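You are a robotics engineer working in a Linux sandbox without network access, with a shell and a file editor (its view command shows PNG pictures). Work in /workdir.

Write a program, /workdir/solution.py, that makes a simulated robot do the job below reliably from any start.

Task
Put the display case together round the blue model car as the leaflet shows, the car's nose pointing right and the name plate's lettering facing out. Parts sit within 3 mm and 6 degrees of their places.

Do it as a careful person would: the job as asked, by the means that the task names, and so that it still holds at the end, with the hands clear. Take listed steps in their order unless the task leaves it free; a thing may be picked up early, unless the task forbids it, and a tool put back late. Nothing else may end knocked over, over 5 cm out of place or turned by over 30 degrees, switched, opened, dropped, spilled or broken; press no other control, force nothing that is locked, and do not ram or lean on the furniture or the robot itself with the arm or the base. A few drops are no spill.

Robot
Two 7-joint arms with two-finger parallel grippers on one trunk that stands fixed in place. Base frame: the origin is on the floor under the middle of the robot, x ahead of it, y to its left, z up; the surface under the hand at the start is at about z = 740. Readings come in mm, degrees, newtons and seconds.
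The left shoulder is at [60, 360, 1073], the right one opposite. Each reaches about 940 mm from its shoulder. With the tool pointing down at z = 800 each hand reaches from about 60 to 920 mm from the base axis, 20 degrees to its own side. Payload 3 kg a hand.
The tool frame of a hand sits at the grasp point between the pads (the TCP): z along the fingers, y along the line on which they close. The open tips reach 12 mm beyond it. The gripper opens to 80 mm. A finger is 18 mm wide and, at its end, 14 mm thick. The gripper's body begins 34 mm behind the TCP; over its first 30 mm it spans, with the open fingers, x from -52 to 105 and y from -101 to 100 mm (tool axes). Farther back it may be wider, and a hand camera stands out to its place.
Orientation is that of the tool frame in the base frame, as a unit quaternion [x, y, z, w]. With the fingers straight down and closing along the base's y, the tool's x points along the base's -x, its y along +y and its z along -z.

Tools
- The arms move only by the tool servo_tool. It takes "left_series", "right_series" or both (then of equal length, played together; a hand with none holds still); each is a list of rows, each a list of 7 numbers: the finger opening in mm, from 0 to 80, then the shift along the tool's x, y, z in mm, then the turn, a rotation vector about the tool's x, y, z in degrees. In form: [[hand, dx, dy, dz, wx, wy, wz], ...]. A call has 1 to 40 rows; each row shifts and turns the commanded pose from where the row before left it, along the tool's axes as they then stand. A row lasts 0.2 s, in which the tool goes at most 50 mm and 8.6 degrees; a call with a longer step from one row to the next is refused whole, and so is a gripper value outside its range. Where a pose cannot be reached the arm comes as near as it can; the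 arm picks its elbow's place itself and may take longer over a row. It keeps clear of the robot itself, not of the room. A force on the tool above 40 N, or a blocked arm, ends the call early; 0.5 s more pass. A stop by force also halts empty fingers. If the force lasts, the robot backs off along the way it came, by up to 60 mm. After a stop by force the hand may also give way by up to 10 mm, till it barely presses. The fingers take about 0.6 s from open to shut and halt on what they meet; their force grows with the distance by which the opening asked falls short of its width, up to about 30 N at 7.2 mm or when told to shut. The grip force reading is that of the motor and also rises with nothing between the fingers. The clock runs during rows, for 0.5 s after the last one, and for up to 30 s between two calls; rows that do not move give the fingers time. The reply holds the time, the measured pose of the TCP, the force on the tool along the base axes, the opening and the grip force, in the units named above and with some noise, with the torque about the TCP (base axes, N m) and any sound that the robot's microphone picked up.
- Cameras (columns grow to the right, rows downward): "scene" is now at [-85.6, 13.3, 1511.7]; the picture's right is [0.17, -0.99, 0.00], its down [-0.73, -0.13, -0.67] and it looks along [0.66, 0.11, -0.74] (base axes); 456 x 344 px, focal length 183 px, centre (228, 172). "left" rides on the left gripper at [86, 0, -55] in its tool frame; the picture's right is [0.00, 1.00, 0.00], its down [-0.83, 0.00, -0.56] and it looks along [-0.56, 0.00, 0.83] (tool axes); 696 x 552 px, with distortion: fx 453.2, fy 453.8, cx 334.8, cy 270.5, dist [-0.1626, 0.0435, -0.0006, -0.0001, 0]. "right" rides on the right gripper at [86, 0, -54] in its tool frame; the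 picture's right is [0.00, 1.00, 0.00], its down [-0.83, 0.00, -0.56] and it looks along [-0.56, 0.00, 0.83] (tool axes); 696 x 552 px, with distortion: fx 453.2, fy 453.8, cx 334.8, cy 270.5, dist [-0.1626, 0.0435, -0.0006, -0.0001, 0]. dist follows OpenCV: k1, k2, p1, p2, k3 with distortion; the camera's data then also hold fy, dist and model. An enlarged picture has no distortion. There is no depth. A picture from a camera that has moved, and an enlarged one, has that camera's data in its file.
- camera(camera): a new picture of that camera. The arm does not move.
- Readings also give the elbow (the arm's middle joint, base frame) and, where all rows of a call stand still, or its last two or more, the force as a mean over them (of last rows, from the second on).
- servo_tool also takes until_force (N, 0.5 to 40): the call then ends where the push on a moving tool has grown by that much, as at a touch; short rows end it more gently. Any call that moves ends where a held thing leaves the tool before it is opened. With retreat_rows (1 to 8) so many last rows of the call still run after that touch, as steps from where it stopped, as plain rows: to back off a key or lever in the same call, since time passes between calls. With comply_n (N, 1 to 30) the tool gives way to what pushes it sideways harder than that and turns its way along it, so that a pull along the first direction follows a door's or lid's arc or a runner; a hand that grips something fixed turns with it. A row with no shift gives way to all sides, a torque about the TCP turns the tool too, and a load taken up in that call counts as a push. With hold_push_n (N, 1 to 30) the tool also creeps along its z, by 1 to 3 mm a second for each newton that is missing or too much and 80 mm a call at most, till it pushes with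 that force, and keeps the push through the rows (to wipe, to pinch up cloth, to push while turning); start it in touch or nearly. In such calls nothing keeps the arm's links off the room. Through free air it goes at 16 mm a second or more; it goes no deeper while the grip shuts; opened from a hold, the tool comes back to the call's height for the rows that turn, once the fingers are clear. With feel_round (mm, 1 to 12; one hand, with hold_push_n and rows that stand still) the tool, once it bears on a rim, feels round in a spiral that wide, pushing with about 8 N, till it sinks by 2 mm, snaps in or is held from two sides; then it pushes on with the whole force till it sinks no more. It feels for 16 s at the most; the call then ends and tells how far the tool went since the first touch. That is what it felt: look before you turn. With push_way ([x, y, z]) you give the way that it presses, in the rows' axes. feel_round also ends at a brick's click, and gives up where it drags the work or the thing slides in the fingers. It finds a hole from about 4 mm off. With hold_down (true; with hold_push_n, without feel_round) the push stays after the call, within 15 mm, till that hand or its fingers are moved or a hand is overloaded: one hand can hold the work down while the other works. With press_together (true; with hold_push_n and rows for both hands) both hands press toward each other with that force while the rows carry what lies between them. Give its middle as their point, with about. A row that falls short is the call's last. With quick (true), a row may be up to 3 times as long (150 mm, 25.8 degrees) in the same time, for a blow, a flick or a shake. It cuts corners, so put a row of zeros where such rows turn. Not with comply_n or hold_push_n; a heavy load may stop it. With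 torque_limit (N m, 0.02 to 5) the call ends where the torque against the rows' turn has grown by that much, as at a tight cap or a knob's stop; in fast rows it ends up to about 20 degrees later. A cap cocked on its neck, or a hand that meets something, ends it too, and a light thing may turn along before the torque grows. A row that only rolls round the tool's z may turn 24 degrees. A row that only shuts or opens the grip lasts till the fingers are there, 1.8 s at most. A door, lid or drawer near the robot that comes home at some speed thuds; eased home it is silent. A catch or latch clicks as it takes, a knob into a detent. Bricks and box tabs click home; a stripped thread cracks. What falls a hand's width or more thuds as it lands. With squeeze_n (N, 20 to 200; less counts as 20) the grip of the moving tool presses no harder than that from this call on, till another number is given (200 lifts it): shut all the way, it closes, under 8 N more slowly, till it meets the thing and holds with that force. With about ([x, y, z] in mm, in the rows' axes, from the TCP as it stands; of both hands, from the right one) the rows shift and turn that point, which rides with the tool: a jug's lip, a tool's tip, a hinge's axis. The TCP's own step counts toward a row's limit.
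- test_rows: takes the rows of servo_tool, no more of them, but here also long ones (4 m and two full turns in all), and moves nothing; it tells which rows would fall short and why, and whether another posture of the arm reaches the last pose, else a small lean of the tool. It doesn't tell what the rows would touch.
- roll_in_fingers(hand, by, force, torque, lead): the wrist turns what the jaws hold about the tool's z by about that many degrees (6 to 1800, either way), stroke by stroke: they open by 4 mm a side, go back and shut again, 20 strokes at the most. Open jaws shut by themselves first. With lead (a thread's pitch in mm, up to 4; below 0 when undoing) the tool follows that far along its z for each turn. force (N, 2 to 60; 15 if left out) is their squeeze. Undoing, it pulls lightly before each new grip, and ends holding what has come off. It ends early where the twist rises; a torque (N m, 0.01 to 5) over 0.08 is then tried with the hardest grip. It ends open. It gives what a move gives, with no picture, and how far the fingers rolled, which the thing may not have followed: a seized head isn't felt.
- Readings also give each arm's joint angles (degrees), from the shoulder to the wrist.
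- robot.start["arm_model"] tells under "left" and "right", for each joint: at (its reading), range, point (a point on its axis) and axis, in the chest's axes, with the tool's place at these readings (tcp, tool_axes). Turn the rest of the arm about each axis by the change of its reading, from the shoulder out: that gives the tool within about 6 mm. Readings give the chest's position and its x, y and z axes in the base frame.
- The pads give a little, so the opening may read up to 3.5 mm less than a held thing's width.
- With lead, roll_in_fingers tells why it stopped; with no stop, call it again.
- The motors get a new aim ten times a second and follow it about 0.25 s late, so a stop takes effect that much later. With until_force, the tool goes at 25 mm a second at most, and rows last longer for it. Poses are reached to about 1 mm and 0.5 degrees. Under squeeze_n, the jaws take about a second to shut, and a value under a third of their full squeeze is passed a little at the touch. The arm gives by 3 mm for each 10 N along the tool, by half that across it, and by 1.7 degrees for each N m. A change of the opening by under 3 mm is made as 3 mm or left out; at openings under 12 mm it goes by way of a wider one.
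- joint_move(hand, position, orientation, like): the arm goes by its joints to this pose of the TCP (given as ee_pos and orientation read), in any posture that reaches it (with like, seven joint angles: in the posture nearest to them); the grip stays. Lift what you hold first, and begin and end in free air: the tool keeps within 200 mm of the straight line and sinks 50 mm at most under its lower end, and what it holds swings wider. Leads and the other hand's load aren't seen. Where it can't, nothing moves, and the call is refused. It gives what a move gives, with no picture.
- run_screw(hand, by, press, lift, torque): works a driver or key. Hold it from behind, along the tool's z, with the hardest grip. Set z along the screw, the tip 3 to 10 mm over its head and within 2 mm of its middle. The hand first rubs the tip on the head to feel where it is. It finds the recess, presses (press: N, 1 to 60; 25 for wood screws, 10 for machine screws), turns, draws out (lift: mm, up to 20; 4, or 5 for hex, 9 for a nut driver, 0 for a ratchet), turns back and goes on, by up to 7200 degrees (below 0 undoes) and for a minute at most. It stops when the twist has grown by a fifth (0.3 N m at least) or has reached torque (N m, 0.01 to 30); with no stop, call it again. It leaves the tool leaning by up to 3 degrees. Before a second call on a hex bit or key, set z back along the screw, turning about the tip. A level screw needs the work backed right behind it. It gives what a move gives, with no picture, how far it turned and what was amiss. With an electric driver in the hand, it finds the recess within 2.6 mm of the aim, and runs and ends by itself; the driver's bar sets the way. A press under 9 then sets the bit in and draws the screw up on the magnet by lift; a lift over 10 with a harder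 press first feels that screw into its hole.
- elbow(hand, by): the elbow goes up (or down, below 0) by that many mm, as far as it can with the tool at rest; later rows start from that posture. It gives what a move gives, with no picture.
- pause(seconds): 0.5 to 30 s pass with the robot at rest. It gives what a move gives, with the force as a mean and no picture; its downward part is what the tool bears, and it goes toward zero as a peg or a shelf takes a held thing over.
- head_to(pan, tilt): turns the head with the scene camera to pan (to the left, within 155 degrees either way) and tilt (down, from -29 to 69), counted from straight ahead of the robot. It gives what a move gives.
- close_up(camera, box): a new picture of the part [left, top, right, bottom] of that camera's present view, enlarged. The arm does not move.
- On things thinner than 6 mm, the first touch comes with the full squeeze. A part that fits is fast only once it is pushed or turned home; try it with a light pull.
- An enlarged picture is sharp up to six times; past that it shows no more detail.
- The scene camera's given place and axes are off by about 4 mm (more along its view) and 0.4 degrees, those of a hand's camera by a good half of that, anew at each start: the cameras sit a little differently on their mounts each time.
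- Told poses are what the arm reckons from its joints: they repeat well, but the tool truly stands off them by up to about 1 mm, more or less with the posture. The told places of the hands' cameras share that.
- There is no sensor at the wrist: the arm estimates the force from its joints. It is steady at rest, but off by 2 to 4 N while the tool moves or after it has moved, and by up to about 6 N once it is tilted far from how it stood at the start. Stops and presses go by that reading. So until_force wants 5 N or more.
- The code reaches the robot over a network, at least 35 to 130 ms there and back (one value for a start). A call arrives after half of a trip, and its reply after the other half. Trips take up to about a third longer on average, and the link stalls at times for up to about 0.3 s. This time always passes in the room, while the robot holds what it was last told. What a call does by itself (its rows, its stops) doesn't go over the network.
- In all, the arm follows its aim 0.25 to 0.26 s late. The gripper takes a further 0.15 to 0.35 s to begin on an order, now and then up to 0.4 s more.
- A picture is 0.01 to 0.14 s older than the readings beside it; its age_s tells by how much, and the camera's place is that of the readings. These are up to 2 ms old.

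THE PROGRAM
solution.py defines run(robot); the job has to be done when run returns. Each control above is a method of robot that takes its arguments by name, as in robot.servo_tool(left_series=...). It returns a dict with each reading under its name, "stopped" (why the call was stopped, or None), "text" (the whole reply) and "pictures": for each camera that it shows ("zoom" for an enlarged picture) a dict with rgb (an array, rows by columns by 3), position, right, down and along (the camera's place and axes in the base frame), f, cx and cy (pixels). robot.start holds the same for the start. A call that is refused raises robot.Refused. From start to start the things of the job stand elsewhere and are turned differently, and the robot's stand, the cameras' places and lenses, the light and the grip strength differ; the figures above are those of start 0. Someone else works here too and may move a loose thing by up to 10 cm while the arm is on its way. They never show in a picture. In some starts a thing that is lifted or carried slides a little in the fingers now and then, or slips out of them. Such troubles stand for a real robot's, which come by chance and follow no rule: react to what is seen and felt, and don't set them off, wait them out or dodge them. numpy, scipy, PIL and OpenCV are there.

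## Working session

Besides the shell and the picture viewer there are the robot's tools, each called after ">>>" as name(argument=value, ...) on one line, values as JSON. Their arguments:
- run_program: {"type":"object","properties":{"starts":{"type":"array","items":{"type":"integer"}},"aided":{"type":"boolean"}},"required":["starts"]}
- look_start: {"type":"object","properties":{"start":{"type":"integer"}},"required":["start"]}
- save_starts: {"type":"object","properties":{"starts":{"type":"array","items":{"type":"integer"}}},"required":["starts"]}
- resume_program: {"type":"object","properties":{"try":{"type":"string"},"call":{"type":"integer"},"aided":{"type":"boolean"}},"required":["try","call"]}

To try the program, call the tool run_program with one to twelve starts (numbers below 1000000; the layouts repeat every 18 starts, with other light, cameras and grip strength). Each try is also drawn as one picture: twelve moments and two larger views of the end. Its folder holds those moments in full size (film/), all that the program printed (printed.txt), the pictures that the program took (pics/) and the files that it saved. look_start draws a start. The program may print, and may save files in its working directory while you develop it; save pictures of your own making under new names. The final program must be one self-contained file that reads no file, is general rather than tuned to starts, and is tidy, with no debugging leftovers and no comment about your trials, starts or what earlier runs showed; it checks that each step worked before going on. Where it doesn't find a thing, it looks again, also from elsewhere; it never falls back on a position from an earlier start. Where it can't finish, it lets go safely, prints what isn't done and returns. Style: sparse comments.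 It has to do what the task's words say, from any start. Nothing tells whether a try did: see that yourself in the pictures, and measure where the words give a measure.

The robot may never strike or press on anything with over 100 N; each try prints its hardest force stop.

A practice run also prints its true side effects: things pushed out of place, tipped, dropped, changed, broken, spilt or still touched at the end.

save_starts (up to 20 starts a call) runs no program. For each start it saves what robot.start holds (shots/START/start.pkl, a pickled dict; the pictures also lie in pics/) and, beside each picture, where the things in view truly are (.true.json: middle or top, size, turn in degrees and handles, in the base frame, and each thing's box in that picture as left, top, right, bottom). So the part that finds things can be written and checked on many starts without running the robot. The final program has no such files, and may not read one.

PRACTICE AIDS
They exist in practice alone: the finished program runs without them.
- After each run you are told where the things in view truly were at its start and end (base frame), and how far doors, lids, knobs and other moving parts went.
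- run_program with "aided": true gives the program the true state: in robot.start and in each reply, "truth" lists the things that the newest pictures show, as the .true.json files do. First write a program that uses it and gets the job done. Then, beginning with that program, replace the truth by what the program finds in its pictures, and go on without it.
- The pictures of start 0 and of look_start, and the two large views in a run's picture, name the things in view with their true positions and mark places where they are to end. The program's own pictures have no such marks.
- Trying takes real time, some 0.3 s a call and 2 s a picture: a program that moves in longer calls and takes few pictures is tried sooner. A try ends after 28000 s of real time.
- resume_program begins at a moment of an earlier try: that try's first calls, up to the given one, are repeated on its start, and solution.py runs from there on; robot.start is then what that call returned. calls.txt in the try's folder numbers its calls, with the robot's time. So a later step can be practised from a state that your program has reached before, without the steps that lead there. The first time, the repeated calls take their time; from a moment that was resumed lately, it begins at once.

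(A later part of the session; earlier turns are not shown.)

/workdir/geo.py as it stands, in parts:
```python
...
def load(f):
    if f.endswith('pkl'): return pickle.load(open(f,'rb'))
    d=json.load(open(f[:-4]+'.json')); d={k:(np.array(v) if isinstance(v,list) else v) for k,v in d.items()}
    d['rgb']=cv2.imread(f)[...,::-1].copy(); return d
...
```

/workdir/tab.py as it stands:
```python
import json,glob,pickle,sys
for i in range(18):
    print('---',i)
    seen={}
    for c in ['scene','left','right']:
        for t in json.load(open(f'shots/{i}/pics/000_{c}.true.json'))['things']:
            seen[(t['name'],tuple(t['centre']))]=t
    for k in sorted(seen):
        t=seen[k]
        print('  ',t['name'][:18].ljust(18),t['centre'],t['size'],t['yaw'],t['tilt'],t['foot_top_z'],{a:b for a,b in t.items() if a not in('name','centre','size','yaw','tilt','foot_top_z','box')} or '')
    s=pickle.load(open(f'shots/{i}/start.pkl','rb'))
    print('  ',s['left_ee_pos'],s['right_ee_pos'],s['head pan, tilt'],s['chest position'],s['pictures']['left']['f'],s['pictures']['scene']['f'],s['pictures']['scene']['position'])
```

```bash
cd /workdir; cat src/a_core.py src/b_shapes.py
```

```text
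"""Assembles the display case: posts, car, long panes, short panes, lid, name plate."""
import collections
import functools
import itertools

import cv2
import numpy as np
from scipy.spatial.transform import Rotation

# Poses are 4 x 4 matrices in mm. The kit frame lies in the middle of the plinth's top face,
# x away from the name plate's side and z up.


def pose(x=0.0, y=0.0, z=0.0, yaw=0.0, pitch=0.0, roll=0.0):
    a = np.radians([yaw, pitch, roll])
    (cy, cp, cr), (sy, sp, sr) = np.cos(a), np.sin(a)
    return np.array([[cy * cp, cy * sp * sr - sy * cr, cy * sp * cr + sy * sr, x],
                     [sy * cp, sy * sp * sr + cy * cr, sy * sp * cr - cy * sr, y],
                     [-sp, cp * sr, cp * cr, z], [0, 0, 0, 1]])


def twist(v):
    """Pose from a shift and a rotation vector in degrees."""
    m = np.eye(4)
    m[:3, :3] = cv2.Rodrigues(np.radians(np.asarray(v[3:6], float)))[0]
    m[:3, 3] = v[:3]
    return m


def untwist(m):
    return np.r_[m[:3, 3], Rotation.from_matrix(m[:3, :3]).as_rotvec(degrees=True)]


def inv(m):
    out = np.eye(4)
    out[:3, :3] = m[:3, :3].T
    out[:3, 3] = -m[:3, :3].T @ m[:3, 3]
    return out


def apply(m, points):
    return np.asarray(points, float) @ m[:3, :3].T + m[:3, 3]


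def shifted(m, v):
    out = m.copy()
    out[:3, 3] += v
    return out


def raised(m, dz):
    return shifted(m, (0, 0, dz))


def at_height(m, z):
    return raised(m, z - m[2, 3])


def apart(a, b):
    """Distance and angle between two poses."""
    d = untwist(inv(a) @ b)
    return np.linalg.norm(d[:3]), np.linalg.norm(d[3:])


def heading(m):
    return np.degrees(np.arctan2(m[1, 0], m[0, 0]))


def unit(v):
    v = np.asarray(v, float)
    return v / np.maximum(np.linalg.norm(v, axis=-1, keepdims=True), 1e-9)


DOWN = pose(pitch=180)


def tool(x=0.0, y=0.0, z=0.0, yaw=0.0, lean=0.0):
    """Fingers down, camera behind them; a lean points the fingers away from the camera's side."""
    return pose(x, y, z, yaw, -lean) @ DOWN


class Trouble(Exception):
    """A step did not go as planned and has to be looked at again."""


# ---------------------------------------------------------------- arms


class Arm:
    def __init__(self, robot, name):
        self.robot, self.name = robot, name
        self.side = 1 if name == "left" else -1
        self.shoulder = np.array(robot.start["chest position"]) + (60, 360 * self.side, 0)
        self.read(robot.start)
        self.aim = self.pose
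        self.grip = min(self.width, 80.0)
        self.mount = np.eye(4)

    def read(self, reply):
        self.pose = np.eye(4)
        self.pose[:3, :3] = Rotation.from_quat(reply[self.name + "_orientation"]).as_matrix()
        self.pose[:3, 3] = reply[self.name + "_ee_pos"]
        self.width = reply[self.name + "_width"]
        self.force = np.array(reply[self.name + "_ft_force"])

    def split(self, m):
        """A tool pose as position, tilt vector and the yaw that the last joint can reach."""
        axis = np.cross((0, 0, -1), m[:3, 2])
        tilt = unit(axis) * np.degrees(np.arccos(np.clip(-m[2, 2], -1, 1)))
        yaw = heading(twist(np.r_[0, 0, 0, -tilt]) @ m @ DOWN)
        middle = self.azimuth(m) - 45 * self.side
        return np.r_[m[:3, 3], tilt, middle + (yaw - middle + 180) % 360 - 180]

    @staticmethod
    def join(v):
        return twist(v[:6]) @ tool(yaw=v[6])

    def azimuth(self, m):
        d = m[:3, 3] - 207 * m[:3, 2] - self.shoulder
        return np.degrees(np.arctan2(d[1], d[0]))

    def strain(self, m):
        """Above 1 the arm is too stretched, too folded or too wound up to work well."""
        d = m[:3, 3] - 207 * m[:3, 2] - self.shoulder
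        along = d @ m[:3, 2]
        reach = np.hypot(np.linalg.norm(d - along * m[:3, 2]) - 88, along)
        wind = abs(self.side * (self.split(m)[6] - self.azimuth(m)) + 45)
        return max(reach / 700, 230 / max(reach, 1), wind / 160)

    def rows(self, targets, step, turn):
        """Rows through the targets that start and end gently; step may be one number a target."""
        rows, now = [], self.aim
        for target, size in zip(targets, np.broadcast_to(step, len(targets))):
            a, b = self.split(now), self.split(target)
            if apart(now, target)[1] < 20:
                b[6] = a[6] + (b[6] - a[6] + 180) % 360 - 180
            angle = np.linalg.norm(b[3:6] - a[3:6]) + abs(b[6] - a[6])
            n = int(max(1, np.ceil(np.linalg.norm(b[:3] - a[:3]) / size), np.ceil(angle / turn)))
            ease = np.ones(n) if size < 8 or size > 50 or n < 2 else np.r_[0.25, 0.75, np.ones(n - 2), 0.75, 0.25]
            for s in np.cumsum(ease) / ease.sum():
                new = self.join(a + (b - a) * s)
                rows.append([float(self.grip)] + untwist(inv(now) @ new).tolist())
                now = new
        return rows

    def reaches(self, targets):
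        try:
            reply = self.robot.test_rows(**{self.name + "_series": self.rows(targets, 400, 60)})
        except self.robot.Refused:
            return False
        return "short" not in reply["text"]

    def play(self, rows, **options):
        """Runs rows and keeps track of the commanded pose; returns why they were stopped."""
        for first in range(0, len(rows), 40):
            part = rows[first:first + 40]
            reply = self.robot.servo_tool(**{self.name + "_series": part}, **options)
            self.read(reply)
            line = [self.aim]
            for row in part:
                line.append(line[-1] @ twist(row[1:]))
            if reply["stopped"]:
                self.aim = self.pose
                return reply["stopped"]
            self.aim = line[-1]
        return None

    def move(self, *targets, step=40, turn=7.5, **options):
        stopped = self.play(self.rows(targets, step, turn), **options)
        if not stopped:
            off = untwist(inv(self.aim) @ self.pose)
            self.aim = self.aim @ twist(off * (0.35 if np.linalg.norm(off[:3]) < 3 else 1))
        return stopped

    def jaws(self, width):
        self.grip = float(np.clip(width, 0, 80))
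        return self.play([[self.grip, 0, 0, 0, 0, 0, 0]] * 2)


# ---------------------------------------------------------------- shapes

SIGNS = list(itertools.product((-1, 1), repeat=2))
CORNERS = np.array(list(itertools.product((-1, 1), repeat=3)))


def box(x, y, z):
    """Middle and half sizes of a box; each side is a range or a half size about zero."""
    ends = np.array([(-v, v) if np.isscalar(v) else sorted(v) for v in (x, y, z)], float)
    return np.r_[ends.mean(1), (ends[:, 1] - ends[:, 0]) / 2]


def outline(b, inset=0.0):
    """The edges of a box or a flat rectangle, left short of the corners."""
    lines = set()
    for axis, signs in itertools.product(range(3), SIGNS):
        if b[3 + axis] > inset:
            start = np.insert(np.delete(b[3:], axis) * signs, axis, 0) + b[:3]
            run = np.eye(3)[axis] * (b[3 + axis] - inset)
            lines.add((tuple(start - run), tuple(start + run)))
    return sorted(lines)


def chain(points):
    return list(zip(points[:-1], points[1:]))


def mirrored(points):
    return chain(np.array(points)) + chain(np.array(points) * (1, -1, 1))


def arc(radius, place, span=180):
    a = np.radians(np.linspace(-span, span, 21))
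    return chain(apply(place, radius * np.c_[np.cos(a), np.sin(a), 0 * a]))


def dots(lines, step):
    """Points on the lines, each with its line's direction."""
    out = []
    for a, b in np.array(lines, float):
        n = max(1, round(np.linalg.norm(b - a) / step))
        out += [np.r_[a + (b - a) * (i + 0.5) / n, unit(b - a)] for i in range(n)]
    return np.array(out)


def grid(x, y, z):
    return np.array(list(itertools.product(x, y, z)), float)


class Shape:
    """boxes bound the shape, core blocks the view, edges show in pictures, paint tells colours."""

    def __init__(self, boxes, edges=(), core=None, paint=None, rests=(), turns=(np.eye(4),), grips=()):
        self.boxes = np.array(boxes)
        self.core = self.boxes if core is None else np.array(core).reshape(-1, 6)
        self.edges = np.vstack(edges) if len(edges) else None
        self.paint, self.rests, self.turns, self.grips = paint, rests, turns, grips
        self.corners = (self.boxes[:, None, :3] + self.boxes[:, None, 3:] * CORNERS).reshape(-1, 3)
        self.radius = np.linalg.norm(self.corners, axis=1).max()


class Thing:
    def __init__(self, shape, place):
        self.shape, self.pose = shape, place

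    def at(self, place):
        return Thing(self.shape, place)

    def heights(self):
        z = apply(self.pose, self.shape.corners)[:, 2]
        return z.min(), z.max()

    def gap(self, other):
        """Clearance between two things, negative where they overlap."""
        m = inv(other.pose) @ self.pose
        far = np.linalg.norm(m[:3, 3]) - self.shape.radius - other.shape.radius
        if far > 30:
            return far
        turned = m[:3, :3].T
        axes = np.vstack([np.eye(3), turned, (turned @ SKEW).reshape(9, 3)])
        axes = unit(axes[np.linalg.norm(axes, axis=1) > 1e-3]).T
        a, b = self.shape.boxes, other.shape.boxes
        between = (apply(m, a[:, :3]) @ axes)[:, None] - b[:, :3] @ axes
        return (abs(between) - (a[:, 3:] @ abs(turned @ axes))[:, None] - b[:, 3:] @ abs(axes)).max(2).min()

    def pierced(self, starts, rays, boxes):
        """Where along each ray it first meets one of the boxes."""
        m = inv(self.pose)
        rays = (rays @ m[:3, :3].T)[..., None, :] + 1e-9
        middle = (boxes[:, :3] - apply(m, starts)[..., None, :]) / rays
        half = np.maximum(boxes[:, 3:] - 0.25, 0.01) / abs(rays)
        enter, leave = (middle - half).max(-1), (middle + half).min(-1)
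        return np.where((enter < leave) & (enter > 0), enter, np.inf).min(-1, initial=np.inf)


SKEW = np.cross(np.eye(3)[:, None], np.eye(3))
Grip = collections.namedtuple("Grip", "pose width opening cost")


@functools.lru_cache(None)
def hand_shape(width):
    w = width / 2
    boxes = [box(20, 101, (-110, -34)), box((-52, -20), 16, (-84, -44)), box((75, 110), 14, (-81, -46)),
             box((20, 80), 14, (-98, -62)), box(46, 46, (-270, -110))]
    for s in (-1, 1):
        boxes += [box(9, (s * w, s * (w + 14)), (-5, 12)), box(10, (s * (w + 2), s * (w + 20)), (-14, -5)),
                  box(11, (s * (w + 4), s * (w + 27)), (-34, -14))]
    return Shape(boxes)


def post_shape():
    long_edges = [((i * x, j * y, -41), (i * x, j * y, 41)) for i, j in SIGNS for x, y in ((7, 7), (7, 2), (2, 7))]
    ends = [line for z in (-43.3, 43.3) for line in outline(box(3, 3, (z, z)), 0.6)]
    tips = [line for z in (-43.3, 43.3) for i, j in SIGNS
            for line in outline(box((3.2 * i, 5.9 * i), (3.2 * j, 5.9 * j), (z, z)), 0.6)]
    grips = [Grip(tool(-back * np.sign(lean), 0, 30.5, 0, lean), 14, 28, abs(lean) / 30 + back / 10)
             for lean in (0, 8, -8, 15, -15, 22, -22, 30, -30, 45, -45, 60, -60, 75, -75, 90, -90)
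             for back in ((0,) if abs(lean) < 40 else (0, 6.5, 9.5))]
    return Shape([box(7, 7, 43.5)], [dots(long_edges, 6), dots(ends, 1.2), dots(tips, 0.8)],
                 [box((2 * i, 7 * i), (2 * j, 7 * j), 41.5) for i, j in SIGNS] + [box(3, 3, 43.3)],
                 {"grey": grid((-4, 4), (-4, 4), (-36, -18, 0, 18, 36))}, [pose(pitch=90), pose()],
                 [pose(yaw=yaw, roll=roll) for roll in (0, 180) for yaw in (0, 90, 180, 270)], grips)


def pane_shape(half):
    strips = [box(half - 1.8, 1.7, (z, z)) for z in (-33.6, 33.8)]
    long_edges = [((-b[3], y, b[2]), (b[3], y, b[2])) for b in strips for y in (-1.7, 1.7)]
    tips = [((i * b[3], -0.9, b[2]), (i * b[3], 0.9, b[2])) for b in strips for i in (-1, 1)]
    ends = [((i * half, j * 1.5, -29), (i * half, j * 1.5, 29)) for i, j in SIGNS]
    places = (0, -24, 24) if half < 60 else (0, -30, 30, -65, 65)
    grips = [Grip(tool(x, 0, 26, 0, lean), 3, 18, abs(lean) / 30 + abs(x) / 25)
             for x in places for lean in (0, 8, -8, 15, -15, 22, -22, 35, -35)]
    grips += [Grip(pose(pitch=90) @ tool(0, 0, half - 8, 0, lean), 3, 18, 4) for lean in (0, 30, -30)]
    grips += [Grip(pose(roll=90) @ tool(x, 0, 11.5), 68, 80, 4 + abs(x) / 25) for x in (0, -32, 32)]
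    return Shape([box(half, 1.5, 34)], [dots(long_edges, half / 14), dots(tips, 0.4), dots(ends, 7)], (),
                 {"cyan": grid(np.linspace(6 - half, half - 6, 10), (0,), (-33.7, 33.7))}, [pose(roll=90), pose()],
                 [pose(), pose(yaw=180), pose(roll=180), pose(pitch=180)], grips)


def car_shape():
    lines = (mirrored([(13.5, 0, 22.8), (13.4, 23, 21.8), (33.3, 28.1, 10.9), (33.3, 0, 11.7)])
             + mirrored([(-21, 0, 24), (-21, 22.6, 23), (-34.8, 23.1, 19.2), (-34.7, 0, 20.3)])
             + mirrored([(13.1, 35.1, 9), (-20.6, 36.6, 11.8), (-20.8, 26.5, 22.5), (13.1, 25.8, 21.8)])
             + mirrored([(93.8, 0, -5.5), (93.6, 22.1, -6.7), (81.5, 32.2, 0.5), (54, 36.1, 9.1), (33.6, 36.2, 9.2)])
             + mirrored([(-94.1, 0, 11.6), (-94.1, 32.3, 9.4), (-80.7, 37.4, 12.5), (-35.6, 38.5, 13.5)]))
    grips = [Grip(tool(2, 0, 12, yaw, lean), 77, 80, abs(lean) / 15 + (yaw == 0))
             for yaw in (180, 0) for lean in (0, 8, -8, 15, -15)]
    grips += [Grip(pose(-4, 0, 2, roll=roll) @ tool(0, 0, 14, yaw), 44, 70, 5) for roll in (90, -90) for yaw in (0, 180)]
    return Shape([box(94, 41, (-24, 12)), box((-75, 33), 36, (12, 24))],
                 [dots(lines, 3.5), dots(arc(11, pose(49.2, 0, 9, pitch=9), 140), 2)],
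                 [box((-85, 30), 32, (-18, 7)), box((30, 80), 28, (-18, -2)), box((-20, 12), 22, (7, 20))],
                 {"blue": np.vstack([grid((-85, -60, 60, 75), (-24, 24), (3,)), grid((-10, 5), (-14, 14), (23,))])},
                 [pose(), pose(roll=90), pose(roll=-90)], grips=grips)


def lid_shape():
    rim = [box(121.3, (61.5 * s, 65.3 * s), (-16.5, -5.5)) for s in (-1, 1)]
    rim += [box((117.5 * s, 121.3 * s), 65.3, (-16.5, -5.5)) for s in (-1, 1)]
    lines = [line for a, b, z in ((121.3, 65.3, -5.5), (117.5, 61.5, -5.5), (121.3, 65.3, -16.5), (117.5, 61.5, -14))
             for line in outline(box(a, b, (z, z)), 3)]
    grips = [Grip(tool(0, 0, 9.5, yaw, lean), 23.5, 46, abs(lean) / 15 + abs(yaw - 90) / 60)
             for yaw in range(0, 180, 30) for lean in (0, 8, -8, 15, -15)]
    return Shape([box(121.5, 65.5, (-16.5, -5.5)), box(12, 12, (-5.5, 16.5))],
                 [dots(lines, 9), dots(arc(10, pose(z=16.5)) + arc(12, pose(z=14.4)), 3)], rim + [box(8, 8, (2, 14))],
                 {"gold": grid((-6, 6), (-6, 6), (12,)), "grey": dots(outline(box(119.4, 63.4, (-7, -7))), 40)[:, :3]},
                 [pose()], [pose(), pose(yaw=180)], grips)


def plate_shape():
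    grips = [Grip(pose(roll=roll) @ tool(x, 0, back, yaw), 18 if roll % 180 else 12, 32, 1 + abs(x) / 20)
             for roll, back in ((0, 5), (180, 5), (90, 7.5), (-90, 7.5)) for x in (0, -22, 22) for yaw in (0, 180)]
    grips += [Grip(pose(roll=roll) @ tool(0, 0, back, yaw), 76, 80, 1.5 + back / 5)
              for roll in np.arange(0, 360, 7.5) for back in (5, 8, 10.5) for yaw in (90, -90)]
    return Shape([box(38, 6, 9)], [dots(outline(box(37.9, 6, 9), 1.2), 2.5)],
                 paint={"gold": grid((-32, -16, 0, 16, 32), (-3, 3), (-5, 5))},
                 rests=[pose(roll=roll) for roll in (0, 90, 180, 270)], grips=grips)


POST, CAR, LID, PLATE = post_shape(), car_shape(), lid_shape(), plate_shape()
LONG_PANE, SHORT_PANE = pane_shape(106.6), pane_shape(50.6)
PLINTH = Shape([box(80, 126, (-22, 0))], [dots(outline(box(80, 126, 0), 3) + outline(box((-35, 55), 100, 0), 3), 4)])
PADS = Shape([box(54, 54, 10)], [dots([line for points in (
    [(9.3, 48.9, -3.6), (9.3, 48.9, 8.3)], [(9.3, 41.5, 9.3), (9.3, 52, 9.3)], [(8, 49, -4.6), (-9, 48.9, -4.6)],
    [(-10, 41.5, -4.6), (-10, 48, -4.6)], [(9.3, 53.75, -3.6), (9.3, 53.75, 7.8)], [(-10, 40.4, -4), (-10, 40.4, 0.4)])
    for line in mirrored(points)], 0.7)], ())
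```

```bash
cd /workdir; cat src/c_vision.py lib.py aid.py refine.py v.py
```

```text
# ---------------------------------------------------------------- vision


class View:
    def __init__(self, picture, mount=np.eye(4)):
        self.rgb = cv2.GaussianBlur(np.asarray(picture["rgb"], np.float32), (0, 0), 0.6)
        u, _, vt = np.linalg.svd(np.array([picture["right"], picture["down"], picture["along"]], float).T)
        self.told = np.eye(4)
        self.told[:3, :3], self.told[:3, 3] = u @ vt, picture["position"]
        self.pose = self.told @ mount
        self.size = np.array(self.rgb.shape[1::-1])
        self.focal = np.array([picture["f"], picture.get("fy") or picture["f"]], float)
        self.centre = np.array([picture["cx"], picture["cy"]], float) - 0.5
        self.dist = np.array(picture["dist"] if picture.get("dist") is not None else np.zeros(5), float)
        self.blockers = []

    def project(self, local):
        """Pixels of points given in the camera's frame."""
        x, y = np.moveaxis(local[..., :2] / np.maximum(local[..., 2:], 1e-3), -1, 0)
        k1, k2, p1, p2, k3 = self.dist
        r2 = np.minimum(x * x + y * y, 2.0)
        g = 1 + r2 * (k1 + r2 * (k2 + r2 * k3))
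        bent = [x * g + 2 * p1 * x * y + p2 * (r2 + 2 * x * x), y * g + p1 * (r2 + 2 * y * y) + 2 * p2 * x * y]
        return np.stack(bent, -1) * self.focal + self.centre

    def pixels(self, points):
        return self.project(apply(inv(self.pose), points))

    def rays(self, pixels):
        flat = (np.asarray(pixels, float) - self.centre) / self.focal
        flat = cv2.undistortPoints(flat.reshape(-1, 1, 2), np.eye(3), self.dist).reshape(-1, 2)
        return unit(np.c_[flat, np.ones(len(flat))]) @ self.pose[:3, :3].T

    def ground(self, pixels, z):
        rays = self.rays(pixels)
        return self.pose[:3, 3] + rays * (z - self.pose[2, 3]) / rays[:, 2:]

    def inside(self, pixels, border=4):
        return ((pixels > border) & (pixels < self.size - 1 - border)).all(-1)

    def shows(self, points, also=()):
        seen = self.inside(self.pixels(points))
        for thing in list(also) + self.blockers:
            seen &= thing.pierced(self.pose[:3, 3], points - self.pose[:3, 3], thing.shape.core) > 1
        return seen

    def sample(self, pixels, image=None):
        image = self.rgb if image is None else image
        flat = pixels.reshape(-1, pixels.shape[-2], 2).astype(np.float32)
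        values = cv2.remap(image, flat, None, cv2.INTER_LINEAR, borderMode=cv2.BORDER_REPLICATE)
        return values.reshape(pixels.shape[:-1] + image.shape[2:])

    def crossings(self, pixels, normals, reach, most=5):
        """Offsets and weights of the clearest edges that cross each normal within reach."""
        steps = np.arange(-reach - 2, reach + 2.1, 0.5)
        sideways = normals[:, ::-1] * (1, -1)
        strip = np.array([self.sample((pixels + k * sideways)[:, None] + steps[:, None] * normals[:, None])
                          for k in (-2, -1, 0, 1, 2)])
        line = strip.mean(0)
        slope = np.linalg.norm(line[:, 2:] - line[:, :-2], axis=2)
        skew = np.linalg.norm(strip[3:].sum(0) - strip[:2].sum(0), axis=2)[:, 1:-1] / 6
        level = np.linalg.norm(line[:, 1:-1], axis=2) + 40
        a, b, c = slope[:, :-2], slope[:, 1:-1], slope[:, 2:]
        contrast = (np.maximum(slope - 2 * skew, 0) / level)[:, 1:-1]
        weight = np.where((b > a) & (b >= c), contrast ** 2 / (contrast ** 2 + 0.03 ** 2), 0)
        offset = steps[2:-2] + 0.25 * np.clip((a - c) / np.minimum(a - 2 * b + c, -1e-6), -1, 1)
        best = np.argsort(-weight, 1)[:, :most]
        return np.take_along_axis(offset, best, 1), np.take_along_axis(weight, best, 1)


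class Fit:
    """Moves model edges onto picture edges.

    sights are (view, thing) pairs. vary(x) gives for each the pose of the thing in the camera's
    frame; x starts from zero and is expected within about sigma.
    """

    def __init__(self, sights, vary, sigma, starts=40):
        self.sights, self.vary, self.sigma = sights, vary, np.asarray(sigma, float)
        self.u = np.zeros(len(self.sigma))
        self.match, self.count, self.spread = 0.0, 0, self.sigma
        for n in (starts, 1, 1):
            self.step(n)
        self.x = self.u * self.sigma

    def step(self, starts):
        nudges = np.vstack([np.zeros(len(self.u)), np.eye(len(self.u)) * 0.01])
        poses = [self.vary((self.u + d) * self.sigma) for d in nudges]
        slopes, offsets, weights = [], [], []
        for i, (view, thing) in enumerate(self.sights):
            placed = thing.at(view.pose @ poses[0][i])
            edges = thing.shape.edges
            edges = edges[view.shows(apply(placed.pose, edges[:, :3]), [placed])]
            if len(edges) < 3:
                continue
            uv = np.array([view.project(apply(p[i], edges[:, :3])) for p in poses])
            normals = unit(view.project(apply(poses[0][i], edges[:, :3] + edges[:, 3:])) - uv[0])[:, ::-1] * (1, -1)
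            slope = ((uv[1:] - uv[0]) * normals).sum(2).T / 0.01
            reach = np.clip(2.5 * np.median(np.linalg.norm(slope, axis=1)), 5, 40) if starts > 1 else 4
            offset, weight = view.crossings(uv[0], normals, round(reach), 8 if starts > 1 else 3)
            slopes.append(slope), offsets.append(offset), weights.append(weight)
        if not slopes:
            return
        slope, offset, weight = map(np.vstack, (slopes, offsets, weights))
        rng = np.random.default_rng(0)
        d = np.vstack([np.zeros(len(self.u)), 1.2 * rng.standard_normal((40 * starts - 40, len(self.u)))])
        coarse = np.clip(0.25 * np.median(np.linalg.norm(slope, axis=1)), 1.5, 4) if starts > 1 else 1.0
        if starts > 1:
            some = rng.permutation(len(slope))[:120]
            miss = offset[some] - (d @ slope[some].T)[..., None]
            score = (weight[some] / (1 + (miss / coarse) ** 2)).max(2).mean(1) - 0.004 * (d ** 2).sum(1)
            d = d[np.r_[0, np.argsort(-score)[:starts]]]
        for width in np.geomspace(coarse, 0.8, 10 if starts > 1 else 5):
            miss = offset - (d @ slope.T)[..., None]
            near = weight * np.exp(-0.5 * (miss / width) ** 2)
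            share = near / (near.sum(2, keepdims=True) + 0.2) / (2 * width) ** 2
            normal = (share.sum(2)[:, None] * slope.T) @ slope + np.eye(len(self.u))
            pull = (share * miss).sum(2) @ slope - self.u - d
            d = d + np.linalg.solve(normal, pull[..., None])[..., 0]
        match = near.max(2).mean(1)
        best = np.argmax(match - 0.004 * ((self.u + d) ** 2).sum(1))
        self.u, self.match, self.count = self.u + d[best], match[best], len(slope)
        self.spread = np.sqrt(np.diag(np.linalg.inv(normal[best]))) * self.sigma


def locate(thing, views, sigma, pivot=None, starts=40):
    """The thing's pose refined in the views; sigma holds shifts and turns in the pivot's frame."""
    pivot = thing.pose if pivot is None else pivot
    rest = inv(pivot) @ thing.pose
    before = [inv(view.pose) @ pivot for view in views]
    fit = Fit([(view, thing) for view in views], lambda x: [m @ twist(x) @ rest for m in before], sigma, starts)
    fit.pose = pivot @ twist(fit.x) @ rest
    return fit
import glob,pickle,sys,time,os
for _f in sorted(glob.glob('/workdir/src/[a-z]_*.py')): exec(compile(open(_f).read(),_f,'exec'))
np.set_printoptions(precision=2,suppress=True,linewidth=200)
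def ld(f): return pickle.load(open(glob.glob(f)[0],'rb'))
def truth(p,name): return [t for t in p['truth'] if name in t['name']]
def draw(view,things,sc=2,crop=None,col=(0,0,255),gain=1.4,im=None):
    if im is None:
        im=cv2.resize((255*(np.clip(view.rgb,0,255)/255)**(1/gain)).astype(np.uint8)[...,::-1],None,fx=sc,fy=sc,interpolation=cv2.INTER_CUBIC)
    for t in things:
        e=t.shape.edges; P=apply(t.pose,e[:,:3]); s=view.shows(P,[t]); uv=(view.pixels(P[s])+.5)*sc-.5
        for u,v in uv: cv2.circle(im,(int(round(u*16)),int(round(v*16))),12,col,-1,cv2.LINE_AA,4)
    if crop is not None: im=im[int(crop[1]*sc):int(crop[3]*sc),int(crop[0]*sc):int(crop[2]*sc)]
    return im
def save(name,ims,cols=2,flip=True):
    h=max(i.shape[0] for i in ims); w=max(i.shape[1] for i in ims)
    ims=[np.pad(i[::-1,::-1] if flip else i,((0,h-i.shape[0]),(0,w-i.shape[1]),(0,0))) for i in ims]
    while len(ims)%cols: ims.append(np.zeros_like(ims[0]))
    cv2.imwrite(name,np.vstack([np.hstack(ims[i:i+cols]) for i in range(0,len(ims),cols)]))
def hand_of(p): return Thing(hand_shape(round(p['width'])),p['tool'])
def mount_of(p):
    v=View(p); rel=inv(v.told)@p['tool']
    f=Fit([(v,Thing(PADS,p['tool']))],lambda x:[inv(twist(x))@rel],[2,2,4,.1,.1,.15]); return twist(f.x),f
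def view_of(p,m):
    v=View(p,m); v.blockers=[Thing(hand_shape(round(w)),T) for T,w in p['arms'].values()] if 'arms' in p else []; return v
import pickle
np.set_printoptions(precision=1,suppress=True,linewidth=200)
class Aid:
    def __init__(s,robot):
        s.robot=robot; s.A={h:Arm(robot,h) for h in('left','right')}; s.t=robot.start['truth']; s.n=0
        orig=robot.servo_tool
        def servo(**kw):
            r=orig(**kw)
            extra=[l[:200] for l in r['text'].split('\n') if not l.startswith(('left_','right_','time','chest','head','left joints','right joints','stopped','stops so far','hardest press'))]
            if extra or (r['stopped'] and 'as much as was asked' not in r['stopped']): print('!!',s.n,r['time'],r['stopped'],extra)
            return r
        robot.servo_tool=servo
        c=s.things('plinth')
        if c: s.K=pose(c[0]['centre'][0],c[0]['centre'][1],772)
    def things(s,name): return [x for x in s.t if name in x['name']]
    def shot(s,c,tag):
        A=s.A; r=s.robot.camera(camera=c); p=r['pictures'][c]; s.t=r['truth']; p['truth']=r['truth']
        if c in A: p['tool']=A[c].pose; p['width']=A[c].width
        p['arms']={h:(A[h].pose,A[h].width) for h in A}
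        s.n+=1; pickle.dump(p,open('%02d_%s.pkl'%(s.n,tag),'wb')); return p
    def park(s,a): a.move(at_height(a.aim,max(a.aim[2,3],960)),tool(450,s.K[1,3]+a.side*380,1040))
from lib import *
from scipy.optimize import least_squares
_m={}
def mounts(run,s):
    if (run,s) not in _m:
        _m[run,s]={h:mount_of(ld(f'runs/{run}_start{s}/*_cal{h[0]}.pkl'))[0] for h in ('left','right')}
    return _m[run,s]
def vw(f):
    p=ld(f); run,s=f.split('/')[1].split('_start'); h=min(p['arms'],key=lambda h:np.linalg.norm(p['arms'][h][0][:3,3]-p['position']))
    return view_of(p,mounts(run,int(s))[h]),p
def refine(groups,q0,core,obs,sig,n=8,qs=.3):
    """groups(q)->{name:lines}; obs=[(views,pose)]"""
    def model(q):
        P=[];ids=[]
        for k,(name,L) in enumerate(groups(q).items()):
            L=np.array(L,float); t=np.linspace(.1,.9,n if len(L)<13 else 2)[:,None,None]; p=(L[:,0]*(1-t)+L[:,1]*t).reshape(-1,3); P.append(np.c_[p,np.tile(unit(L[:,1]-L[:,0]),(len(t),1))]); ids+=[k]*len(p)
        return np.vstack(P),np.array(ids)
    q=np.array(q0,float); e,ids=model(q); core.edges=e
    poses=[locate(Thing(core,m),vs,sig).pose for vs,m in obs]; nq=len(q)
    for reach in (4,3,2,2):
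        e,ids=model(q); tg=[]
        for k,(vs,_) in enumerate(obs):
            for v in vs:
                M=poses[k]; W=apply(M,e[:,:3]); s=v.shows(W,[Thing(core,M)])
                if s.sum()<3: continue
                uv=v.pixels(W[s]); nn=unit(v.pixels(apply(M,(e[:,:3]+e[:,3:])[s]))-uv)[:,::-1]*(1,-1)
                off,wt=v.crossings(uv,nn,reach,3); j=(wt*np.exp(-.5*(off/reach)**2)).argmax(1)[:,None]; off=np.take_along_axis(off,j,1); wt=np.take_along_axis(wt,j,1)[:,0]
                tg.append((k,v,s,uv+off*nn,nn,wt))
        def F(z):
            e,_=model(z[:nq]); D=z[nq:].reshape(-1,6); Ms=[m@twist(d) for m,d in zip(poses,D)]
            pri=np.concatenate([untwist(inv(o[1])@M)/np.array(sig) for o,M in zip(obs,Ms)])
            return np.concatenate([((v.pixels(apply(Ms[k],e[s,:3]))-t)*nn).sum(1)*wt for k,v,s,t,nn,wt in tg]+[(z[:nq]-q0)*qs,pri])
        R=least_squares(F,np.r_[q,np.zeros(6*len(obs))],loss='cauchy',f_scale=.7,max_nfev=8); z=R.x; q=z[:nq]; poses=[m@twist(d) for m,d in zip(poses,z[nq:].reshape(-1,6))]
    I=np.concatenate([ids[t[2]] for t in tg]); Wt=np.concatenate([t[5] for t in tg]); r=R.fun[:len(I)]
    print('q',q)
    print('; '.join(f"{name} {(I==i).sum()} {(Wt*np.exp(-.5*(r/np.maximum(Wt,1e-3)/.8)**2))[I==i].mean():.2f}" for i,name in enumerate(groups(q)) if (I==i).any()))
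    core.edges=model(q)[0]
    return q,poses
def tpose(t): return pose(*t['centre'],t['yaw'])
import sys,cv2,numpy as np,pickle,os
# usage: v.py out cols scale files...
out,cols,sc=sys.argv[1],int(sys.argv[2]),float(sys.argv[3])
ims=[]
for f in sys.argv[4:]:
    im=pickle.load(open(f,'rb'))['rgb'][...,::-1] if f.endswith('pkl') else cv2.imread(f)
    if not os.environ.get('NOFLIP'): im=im[::-1,::-1]
    im=cv2.resize(np.ascontiguousarray(im),(int(696*sc),int(552*sc)),interpolation=cv2.INTER_CUBIC if sc>1 else cv2.INTER_AREA)
    cv2.putText(im,os.path.basename(f)[:-4],(4,16),0,0.5,(0,0,255),1)
    ims.append(im)
while len(ims)%cols: ims.append(np.zeros_like(ims[0]))
cv2.imwrite(out,np.vstack([np.hstack(ims[i:i+cols]) for i in range(0,len(ims),cols)]))
```

```bash
cd /workdir; cat e.py; python3 tab.py | head -60; ls runs/010_start2 runs/011_start1 | head -120 | tr '\n' ' '
```

```text
def run(robot):
    S=Aid(robot); K=S.K; L,R=S.A['left'],S.A['right']
    S.park(L)
    def car():
        c=S.things('car')[0]; return pose(*c['centre'],c['yaw'])
    g=tool(2,0,12,180)
    for h in (150,60,35):
        R.move(raised(car()@g,h)); S.shot('right','pre')
    R.move(car()@g,step=5,until_force=10); R.jaws(0); S.shot('right','grip'); print(R.width)
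    dst=K@pose(10,-0.6,24,-90)
    R.move(raised(R.aim,100),raised(dst@g,80),raised(dst@g,15),step=25); S.shot('right','hover')
    R.move(raised(dst@g,-5),step=2,until_force=8); R.jaws(80); R.move(raised(dst@g,100)); S.shot('right','top'); print(S.things('car')[0]['centre'])
    for a,yaws in ((R,(-45,0,45,90,135,180)),(L,(-135,-90,-45))):
        for yaw in yaws:
            a.move(K@tool(10,0,130,yaw)); S.shot(a.name,'ring')
        for yaw in yaws:
            if abs(yaw)<100: a.move(K@pose(10,0,0,yaw)@tool(-60,0,135,0,25)); S.shot(a.name,'low')
        a.move(K@tool(10,0,160,0)); S.park(a)
--- 0
   blue model car     [541.0, -185.0, 774.0] [187.0, 82.0, 48.0] 0.0 0 [750.0, 798.0] 
   case plinth        [507.0, 115.0, 765.0] [252.0, 160.0, 30.0] -90.0 0 [750.0, 780.0] 
   clear case lid     [553.0, 445.0, 766.0] [243.0, 131.0, 33.0] -138.0 0 [750.0, 783.0] 
   display case proje [560.0, 105.0, 754.0] [720.0, 320.0, 28.0] -90.0 0 [740.0, 768.0] 
   long clear pane    [540.0, -100.0, 784.0] [213.0, 3.0, 68.0] 0.0 0 [750.0, 818.0] 
   long clear pane    [540.0, -60.0, 784.0] [213.0, 3.0, 68.0] 0.0 0 [750.0, 818.0] 
   name plate         [490.0, 283.0, 759.0] [76.0, 12.0, 18.0] 0.0 0 [750.0, 768.0] 
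   short clear pane   [652.0, 260.0, 784.0] [101.0, 3.0, 68.0] 0.0 0 [750.0, 818.0] 
   short clear pane   [652.0, 300.0, 784.0] [101.0, 3.0, 68.0] 0.0 0 [750.0, 818.0] 
   slotted corner pos [665.0, 55.0, 793.0] [14.0, 14.0, 87.0] -90.0 0 [750.0, 837.0] 
   slotted corner pos [665.0, 105.0, 793.0] [14.0, 14.0, 87.0] -90.0 0 [750.0, 837.0] 
   slotted corner pos [665.0, 155.0, 793.0] [14.0, 14.0, 87.0] -90.0 0 [750.0, 837.0] 
   slotted corner pos [665.0, 205.0, 793.0] [14.0, 14.0, 87.0] -90.0 0 [750.0, 837.0] 
   [509.3, 328.5, 1061.4] [505.0, -104.0, 1062.9] [9.6, 48.1] [-0.1, 0.1, 1073.0] 453.2 183.2 [ -85.6   13.3 1511.7]
--- 1
   blue model car     [534.0, -262.0, 769.0] [187.0, 82.0, 48.0] -133.0 5 [736.0, 802.0] 
   case plinth        [457.0, 115.0, 765.0] [252.0, 160.0, 30.0] -90.0 0 [750.0, 780.0] 
   clear case lid     [569.0, 452.0, 766.0] [243.0, 131.0, 33.0] 110.0 0 [750.0, 783.0] 
   display case proje [510.0, 105.0, 754.0] [720.0, 320.0, 28.0] -90.0 0 [740.0, 768.0] 
   long clear pane    [490.0, -100.0, 784.0] [213.0, 3.0, 68.0] 0.0 0 [750.0, 818.0] 
   long clear pane    [490.0, -60.0, 784.0] [213.0, 3.0, 68.0] 0.0 0 [750.0, 818.0] 
   name plate         [500.0, 285.0, 759.0] [76.0, 12.0, 18.0] -2.0 0 [750.0, 768.0] 
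   short clear pane   [602.0, 260.0, 784.0] [101.0, 3.0, 68.0] 0.0 0 [750.0, 818.0] 
   short clear pane   [602.0, 300.0, 784.0] [101.0, 3.0, 68.0] 0.0 0 [750.0, 818.0] 
   slotted corner pos [615.0, 55.0, 793.0] [14.0, 14.0, 87.0] -90.0 0 [750.0, 837.0] 
   slotted corner pos [615.0, 105.0, 793.0] [14.0, 14.0, 87.0] -90.0 0 [750.0, 837.0] 
   slotted corner pos [615.0, 155.0, 793.0] [14.0, 14.0, 87.0] -90.0 0 [750.0, 837.0] 
   slotted corner pos [615.0, 205.0, 793.0] [14.0, 14.0, 87.0] -90.0 0 [750.0, 837.0] 
   [474.6, 322.6, 996.0] [406.1, -60.1, 1061.0] [11.2, 51.4] [-0.1, -0.0, 1073.0] 453.2 171.0 [ -89.    14.9 1507.3]
--- 2
   blue model car     [653.0, -257.0, 769.0] [187.0, 82.0, 48.0] -113.0 5 [736.0, 801.0] 
   case plinth        [657.0, 115.0, 765.0] [252.0, 160.0, 30.0] -90.0 0 [750.0, 780.0] 
   clear case lid     [644.0, 413.0, 766.0] [243.0, 131.0, 33.0] -10.0 0 [750.0, 783.0] 
   display case proje [710.0, 105.0, 754.0] [720.0, 320.0, 28.0] -90.0 0 [740.0, 768.0] 
   long clear pane    [690.0, -100.0, 784.0] [213.0, 3.0, 68.0] 0.0 0 [750.0, 818.0] 
   long clear pane    [690.0, -60.0, 784.0] [213.0, 3.0, 68.0] 0.0 0 [750.0, 818.0] 
   name plate         [626.0, 276.0, 759.0] [76.0, 12.0, 18.0] -9.0 0 [750.0, 768.0] 
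   short clear pane   [802.0, 260.0, 784.0] [101.0, 3.0, 68.0] 0.0 0 [750.0, 818.0] 
   short clear pane   [802.0, 300.0, 784.0] [101.0, 3.0, 68.0] 0.0 0 [750.0, 818.0] 
   slotted corner pos [815.0, 55.0, 793.0] [14.0, 14.0, 87.0] -90.0 0 [750.0, 837.0] 
   slotted corner pos [815.0, 105.0, 793.0] [14.0, 14.0, 87.0] -90.0 0 [750.0, 837.0] 
   slotted corner pos [815.0, 155.0, 793.0] [14.0, 14.0, 87.0] -90.0 0 [750.0, 837.0] 
   slotted corner pos [815.0, 205.0, 793.0] [14.0, 14.0, 87.0] -90.0 0 [750.0, 837.0] 
   [521.4, 275.9, 1093.4] [654.7, -209.4, 1083.7] [6.7, 44.1] [-0.1, -0.2, 1073.0] 453.2 191.8 [ -81.7    9.6 1517.4]
--- 3
   blue model car     [696.0, -341.0, 769.0] [187.0, 82.0, 48.0] -100.0 5 [736.0, 801.0] 
   case plinth        [607.0, 15.0, 765.0] [252.0, 160.0, 30.0] -90.0 0 [750.0, 780.0] 
   clear case lid     [606.0, 366.0, 765.0] [243.0, 131.0, 33.0] -19.0 4 [740.0, 790.0] 
   display case proje [660.0, 5.0, 754.0] [720.0, 320.0, 28.0] -90.0 0 [740.0, 768.0] 
   long clear pane    [640.0, -200.0, 784.0] [213.0, 3.0, 68.0] 0.0 0 [750.0, 818.0] 
   long clear pane    [640.0, -160.0, 784.0] [213.0, 3.0, 68.0] 0.0 0 [750.0, 818.0] 
   name plate         [590.0, 183.0, 759.0] [76.0, 12.0, 18.0] 0.0 0 [750.0, 768.0] 
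   short clear pane   [752.0, 160.0, 784.0] [101.0, 3.0, 68.0] 0.0 0 [750.0, 818.0] 
   short clear pane   [752.0, 200.0, 784.0] [101.0, 3.0, 68.0] 0.0 0 [750.0, 818.0] 
   slotted corner pos [765.0, -45.0, 793.0] [14.0, 14.0, 87.0] -90.0 0 [750.0, 837.0] 
   slotted corner pos [765.0, 5.0, 793.0] [14.0, 14.0, 87.0] -90.0 0 [750.0, 837.0] 
   slotted corner pos [765.0, 55.0, 793.0] [14.0, 14.0, 87.0] -90.0 0 [750.0, 837.0] 
   slotted corner pos [765.0, 105.0, 793.0] [14.0, 14.0, 87.0] -90.0 0 [750.0, 837.0] 
   [581.2, 194.9, 1080.6] [598.4, -281.0, 1028.4] [3.2, 46.0] [-0.0, 0.1, 1073.0] 453.2 228.7 [ -82.7    4.5 1514.8]
runs/010_start2: 01_overR.pkl 02_overL.pkl 03_call.pkl 04_calbl.pkl 05_calr.pkl 06_calbr.pkl 07_postpre.pkl 08_posthover.pkl 09_postdone.pkl 10_postpre.pkl 11_posthover.pkl 12_postdone.pkl 13_postpre.pkl 14_posthover.pkl 15_postdone.pkl 16_postpre.pkl 17_posthover.pkl 18_longpre.pkl 19_longhover.pkl 20_longscene.pkl 21_longdone.pkl 22_longpre.pkl 23_longhover.pkl 24_longscene.pkl 25_longdone.pkl 26_shortpre.pkl 27_shorthover.pkl 28_shortscene.pkl 29_shortdone.pkl 30_shortpre.pkl 31_shorthover.pkl 32_shortscene.pkl 33_shortdone.pkl calls.txt film film.png pics printed.txt solution.py  runs/011_start1: 01_call.pkl 02_call.pkl 03_call.pkl 04_call.pkl 05_leanl.pkl 06_leanl.pkl 07_highl.pkl 08_calr.pkl 09_calr.pkl 10_calr.pkl 11_calr.pkl 12_leanr.pkl 13_leanr.pkl 14_highr.pkl 15_overR.pkl 16_overL.pkl 17_lid.pkl 18_lid.pkl 19_lid.pkl 20_plate.pkl 21_plate.pkl 22_plate.pkl 23_car.pkl 24_car.pkl 25_car.pkl calls.txt film film.png pics printed.txt solution.py Traceback (most recent call last):
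  File "/workdir/tab.py", line 10, in <module>
    print('  ',t['name'][:18].ljust(18),t['centre'],t['size'],t['yaw'],t['tilt'],t['foot_top_z'],{a:b for a,b in t.items() if a not in('name','centre','size','yaw','tilt','foot_top_z','box')} or '')
    ~~~~~^^^^^^^^^^^^^^^^^^^^^^^^^^^^^^^^^^^^^^^^^^^^^^^^^^^^^^^^^^^^^^^^^^^^^^^^^^^^^^^^^^^^^^^^^^^^^^^^^^^^^^^^^^^^^^^^^^^^^^^^^^^^^^^^^^^^^^^^^^^^^^^^^^^^^^^^^^^^^^^^^^^^^^^^^^^^^^^^^^^^^^^^^^^^^
BrokenPipeError: [Errno 32] Broken pipe
```

View /workdir/start0/pics/000_scene.png

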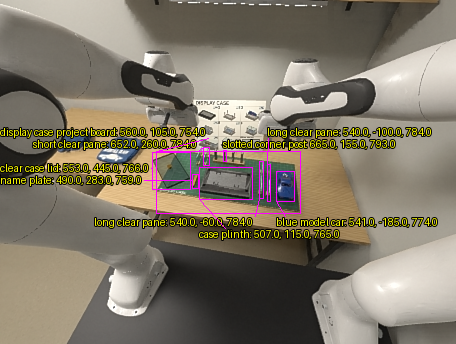

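```bash
cd /workdir; python3 v.py tmp/m.png 2 1 runs/011_start1/15_overR.pkl runs/011_start1/16_overL.pkl runs/011_start16/15_overR.pkl runs/011_start16/16_overL.pkl
```

```text
(no output)
```

View /workdir/tmp/m.png

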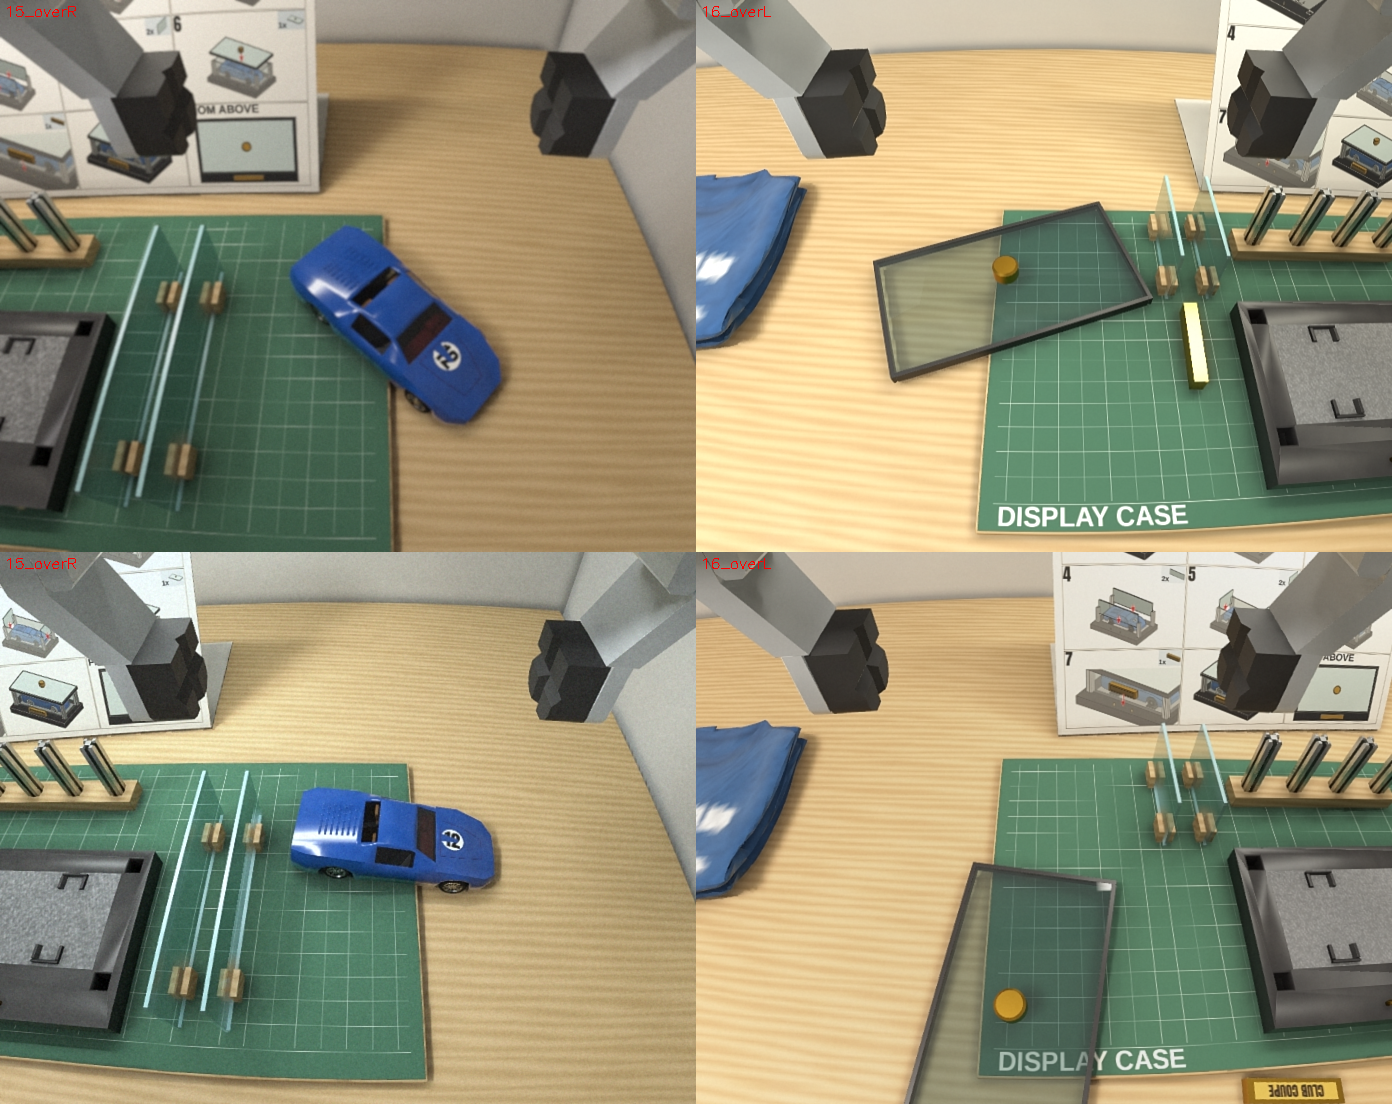

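```bash
cd /workdir; cat > tab2.py <<'EOF'
import json,glob
for n in range(18):
    T={}
    for f in glob.glob(f'shots/{n}/pics/*.true.json'):
        d=json.load(open(f)); d=d if isinstance(d,list) else d.get('things',d)
        for t in d: T[t['name']+str(t['centre'])]=t
    g=lambda s:[t for t in T.values() if s in t['name']]
    K=g('plinth')[0]['centre']
    o=f'{n:2d} K {K[0]:.0f},{K[1]:.0f}'
    for s in('car','lid','name plate'):
        for t in g(s): o+=f" | {s[-5:]} {t['centre'][0]-K[0]:.0f},{t['centre'][1]-K[1]:.0f},{t['centre'][2]:.0f} yaw {t['yaw']:.0f} t{t['tilt']}"
    print(o)
print(set(t['name'] for n in range(18) for f in glob.glob(f'shots/{n}/pics/*.true.json') for t in json.load(open(f))))
EOF
python3 tab2.py; NOFLIP=1 python3 v.py tmp/m.png 4 0.55 $(for n in 0 1 2 3 5 7 9 11 12 13 16 17; do ls shots/$n/pics/*scene.png; done)
```

```text
 0 K 507,115 | car 34,-300,774 yaw 0 t0 | lid 46,330,766 yaw -138 t0 | plate -17,168,759 yaw 0 t0
 1 K 457,115 | car 77,-377,769 yaw -133 t5 | lid 112,337,766 yaw 110 t0 | plate 43,170,759 yaw -2 t0
 2 K 657,115 | car -4,-372,769 yaw -113 t5 | lid -13,298,766 yaw -10 t0 | plate -31,161,759 yaw -9 t0
 3 K 607,15 | car 89,-356,769 yaw -100 t5 | lid -1,351,765 yaw -19 t4 | plate -17,168,759 yaw 0 t0
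 4 K 607,-35 | car 41,-350,769 yaw -86 t5 | lid -35,351,764 yaw 165 t4 | plate -54,178,759 yaw -19 t0
 5 K 657,115 | car 67,-363,769 yaw 126 t5 | lid -16,352,766 yaw 103 t4 | plate -17,168,759 yaw 0 t0
 6 K 507,15 | car 34,-300,774 yaw 0 t0 | lid 120,328,765 yaw 13 t4 | plate -35,187,759 yaw 178 t0
 7 K 457,115 | car 14,-371,769 yaw 47 t5 | lid 29,366,765 yaw 144 t4 | plate -17,168,759 yaw 0 t0
 8 K 557,15 | car 9,-372,769 yaw -97 t5 | lid -56,296,766 yaw 173 t4 | plate -17,168,759 yaw 0 t0
 9 K 457,15 | car 5,-379,769 yaw 114 t5 | lid 3,334,764 yaw 5 t5 | plate -64,178,759 yaw -142 t0
10 K 607,65 | car 34,-300,774 yaw 0 t0 | lid 70,325,766 yaw -6 t0 | plate 2,208,759 yaw -25 t0
11 K 557,115 | car 29,-368,774 yaw 156 t10 | lid 30,337,766 yaw -129 t0 | plate 10,164,759 yaw 167 t0
12 K 557,15 | car -28,-325,774 yaw -146 t0 | lid 59,364,765 yaw 9 t6 | plate -92,223,759 yaw -176 t0
13 K 607,65 | car 13,-367,770 yaw -165 t9 | lid 81,337,766 yaw 2 t0 | plate -88,164,759 yaw 171 t0
14 K 657,115 | car 104,-364,769 yaw 67 t5 | lid 38,303,766 yaw 6 t0 | plate -17,168,759 yaw 0 t0
15 K 657,65 | car 33,-300,774 yaw 0 t0 | lid -18,271,766 yaw 3 t0 | plate -76,166,759 yaw -6 t0
16 K 507,115 | car 99,-352,769 yaw -95 t5 | lid -57,323,765 yaw -10 t4 | plate -124,109,746 yaw 85 t90
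17 K 557,115 | car 59,-358,774 yaw -155 t0 | lid 83,338,766 yaw -150 t0 | plate -17,168,759 yaw 0 t0Traceback (most recent call last):
  File "/workdir/tab2.py", line 13, in <module>
    print(set(t['name'] for n in range(18) for f in glob.glob(f'shots/{n}/pics/*.true.json') for t in json.load(open(f))))
          ~~~^^^^^^^^^^^^^^^^^^^^^^^^^^^^^^^^^^^^^^^^^^^^^^^^^^^^^^^^^^^^^^^^^^^^^^^^^^^^^^^^^^^^^^^^^^^^^^^^^^^^^^^^^^^^
  File "/workdir/tab2.py", line 13, in <genexpr>
    print(set(t['name'] for n in range(18) for f in glob.glob(f'shots/{n}/pics/*.true.json') for t in json.load(open(f))))
              ~^^^^^^^^
TypeError: string indices must be integers, not 'str'
```

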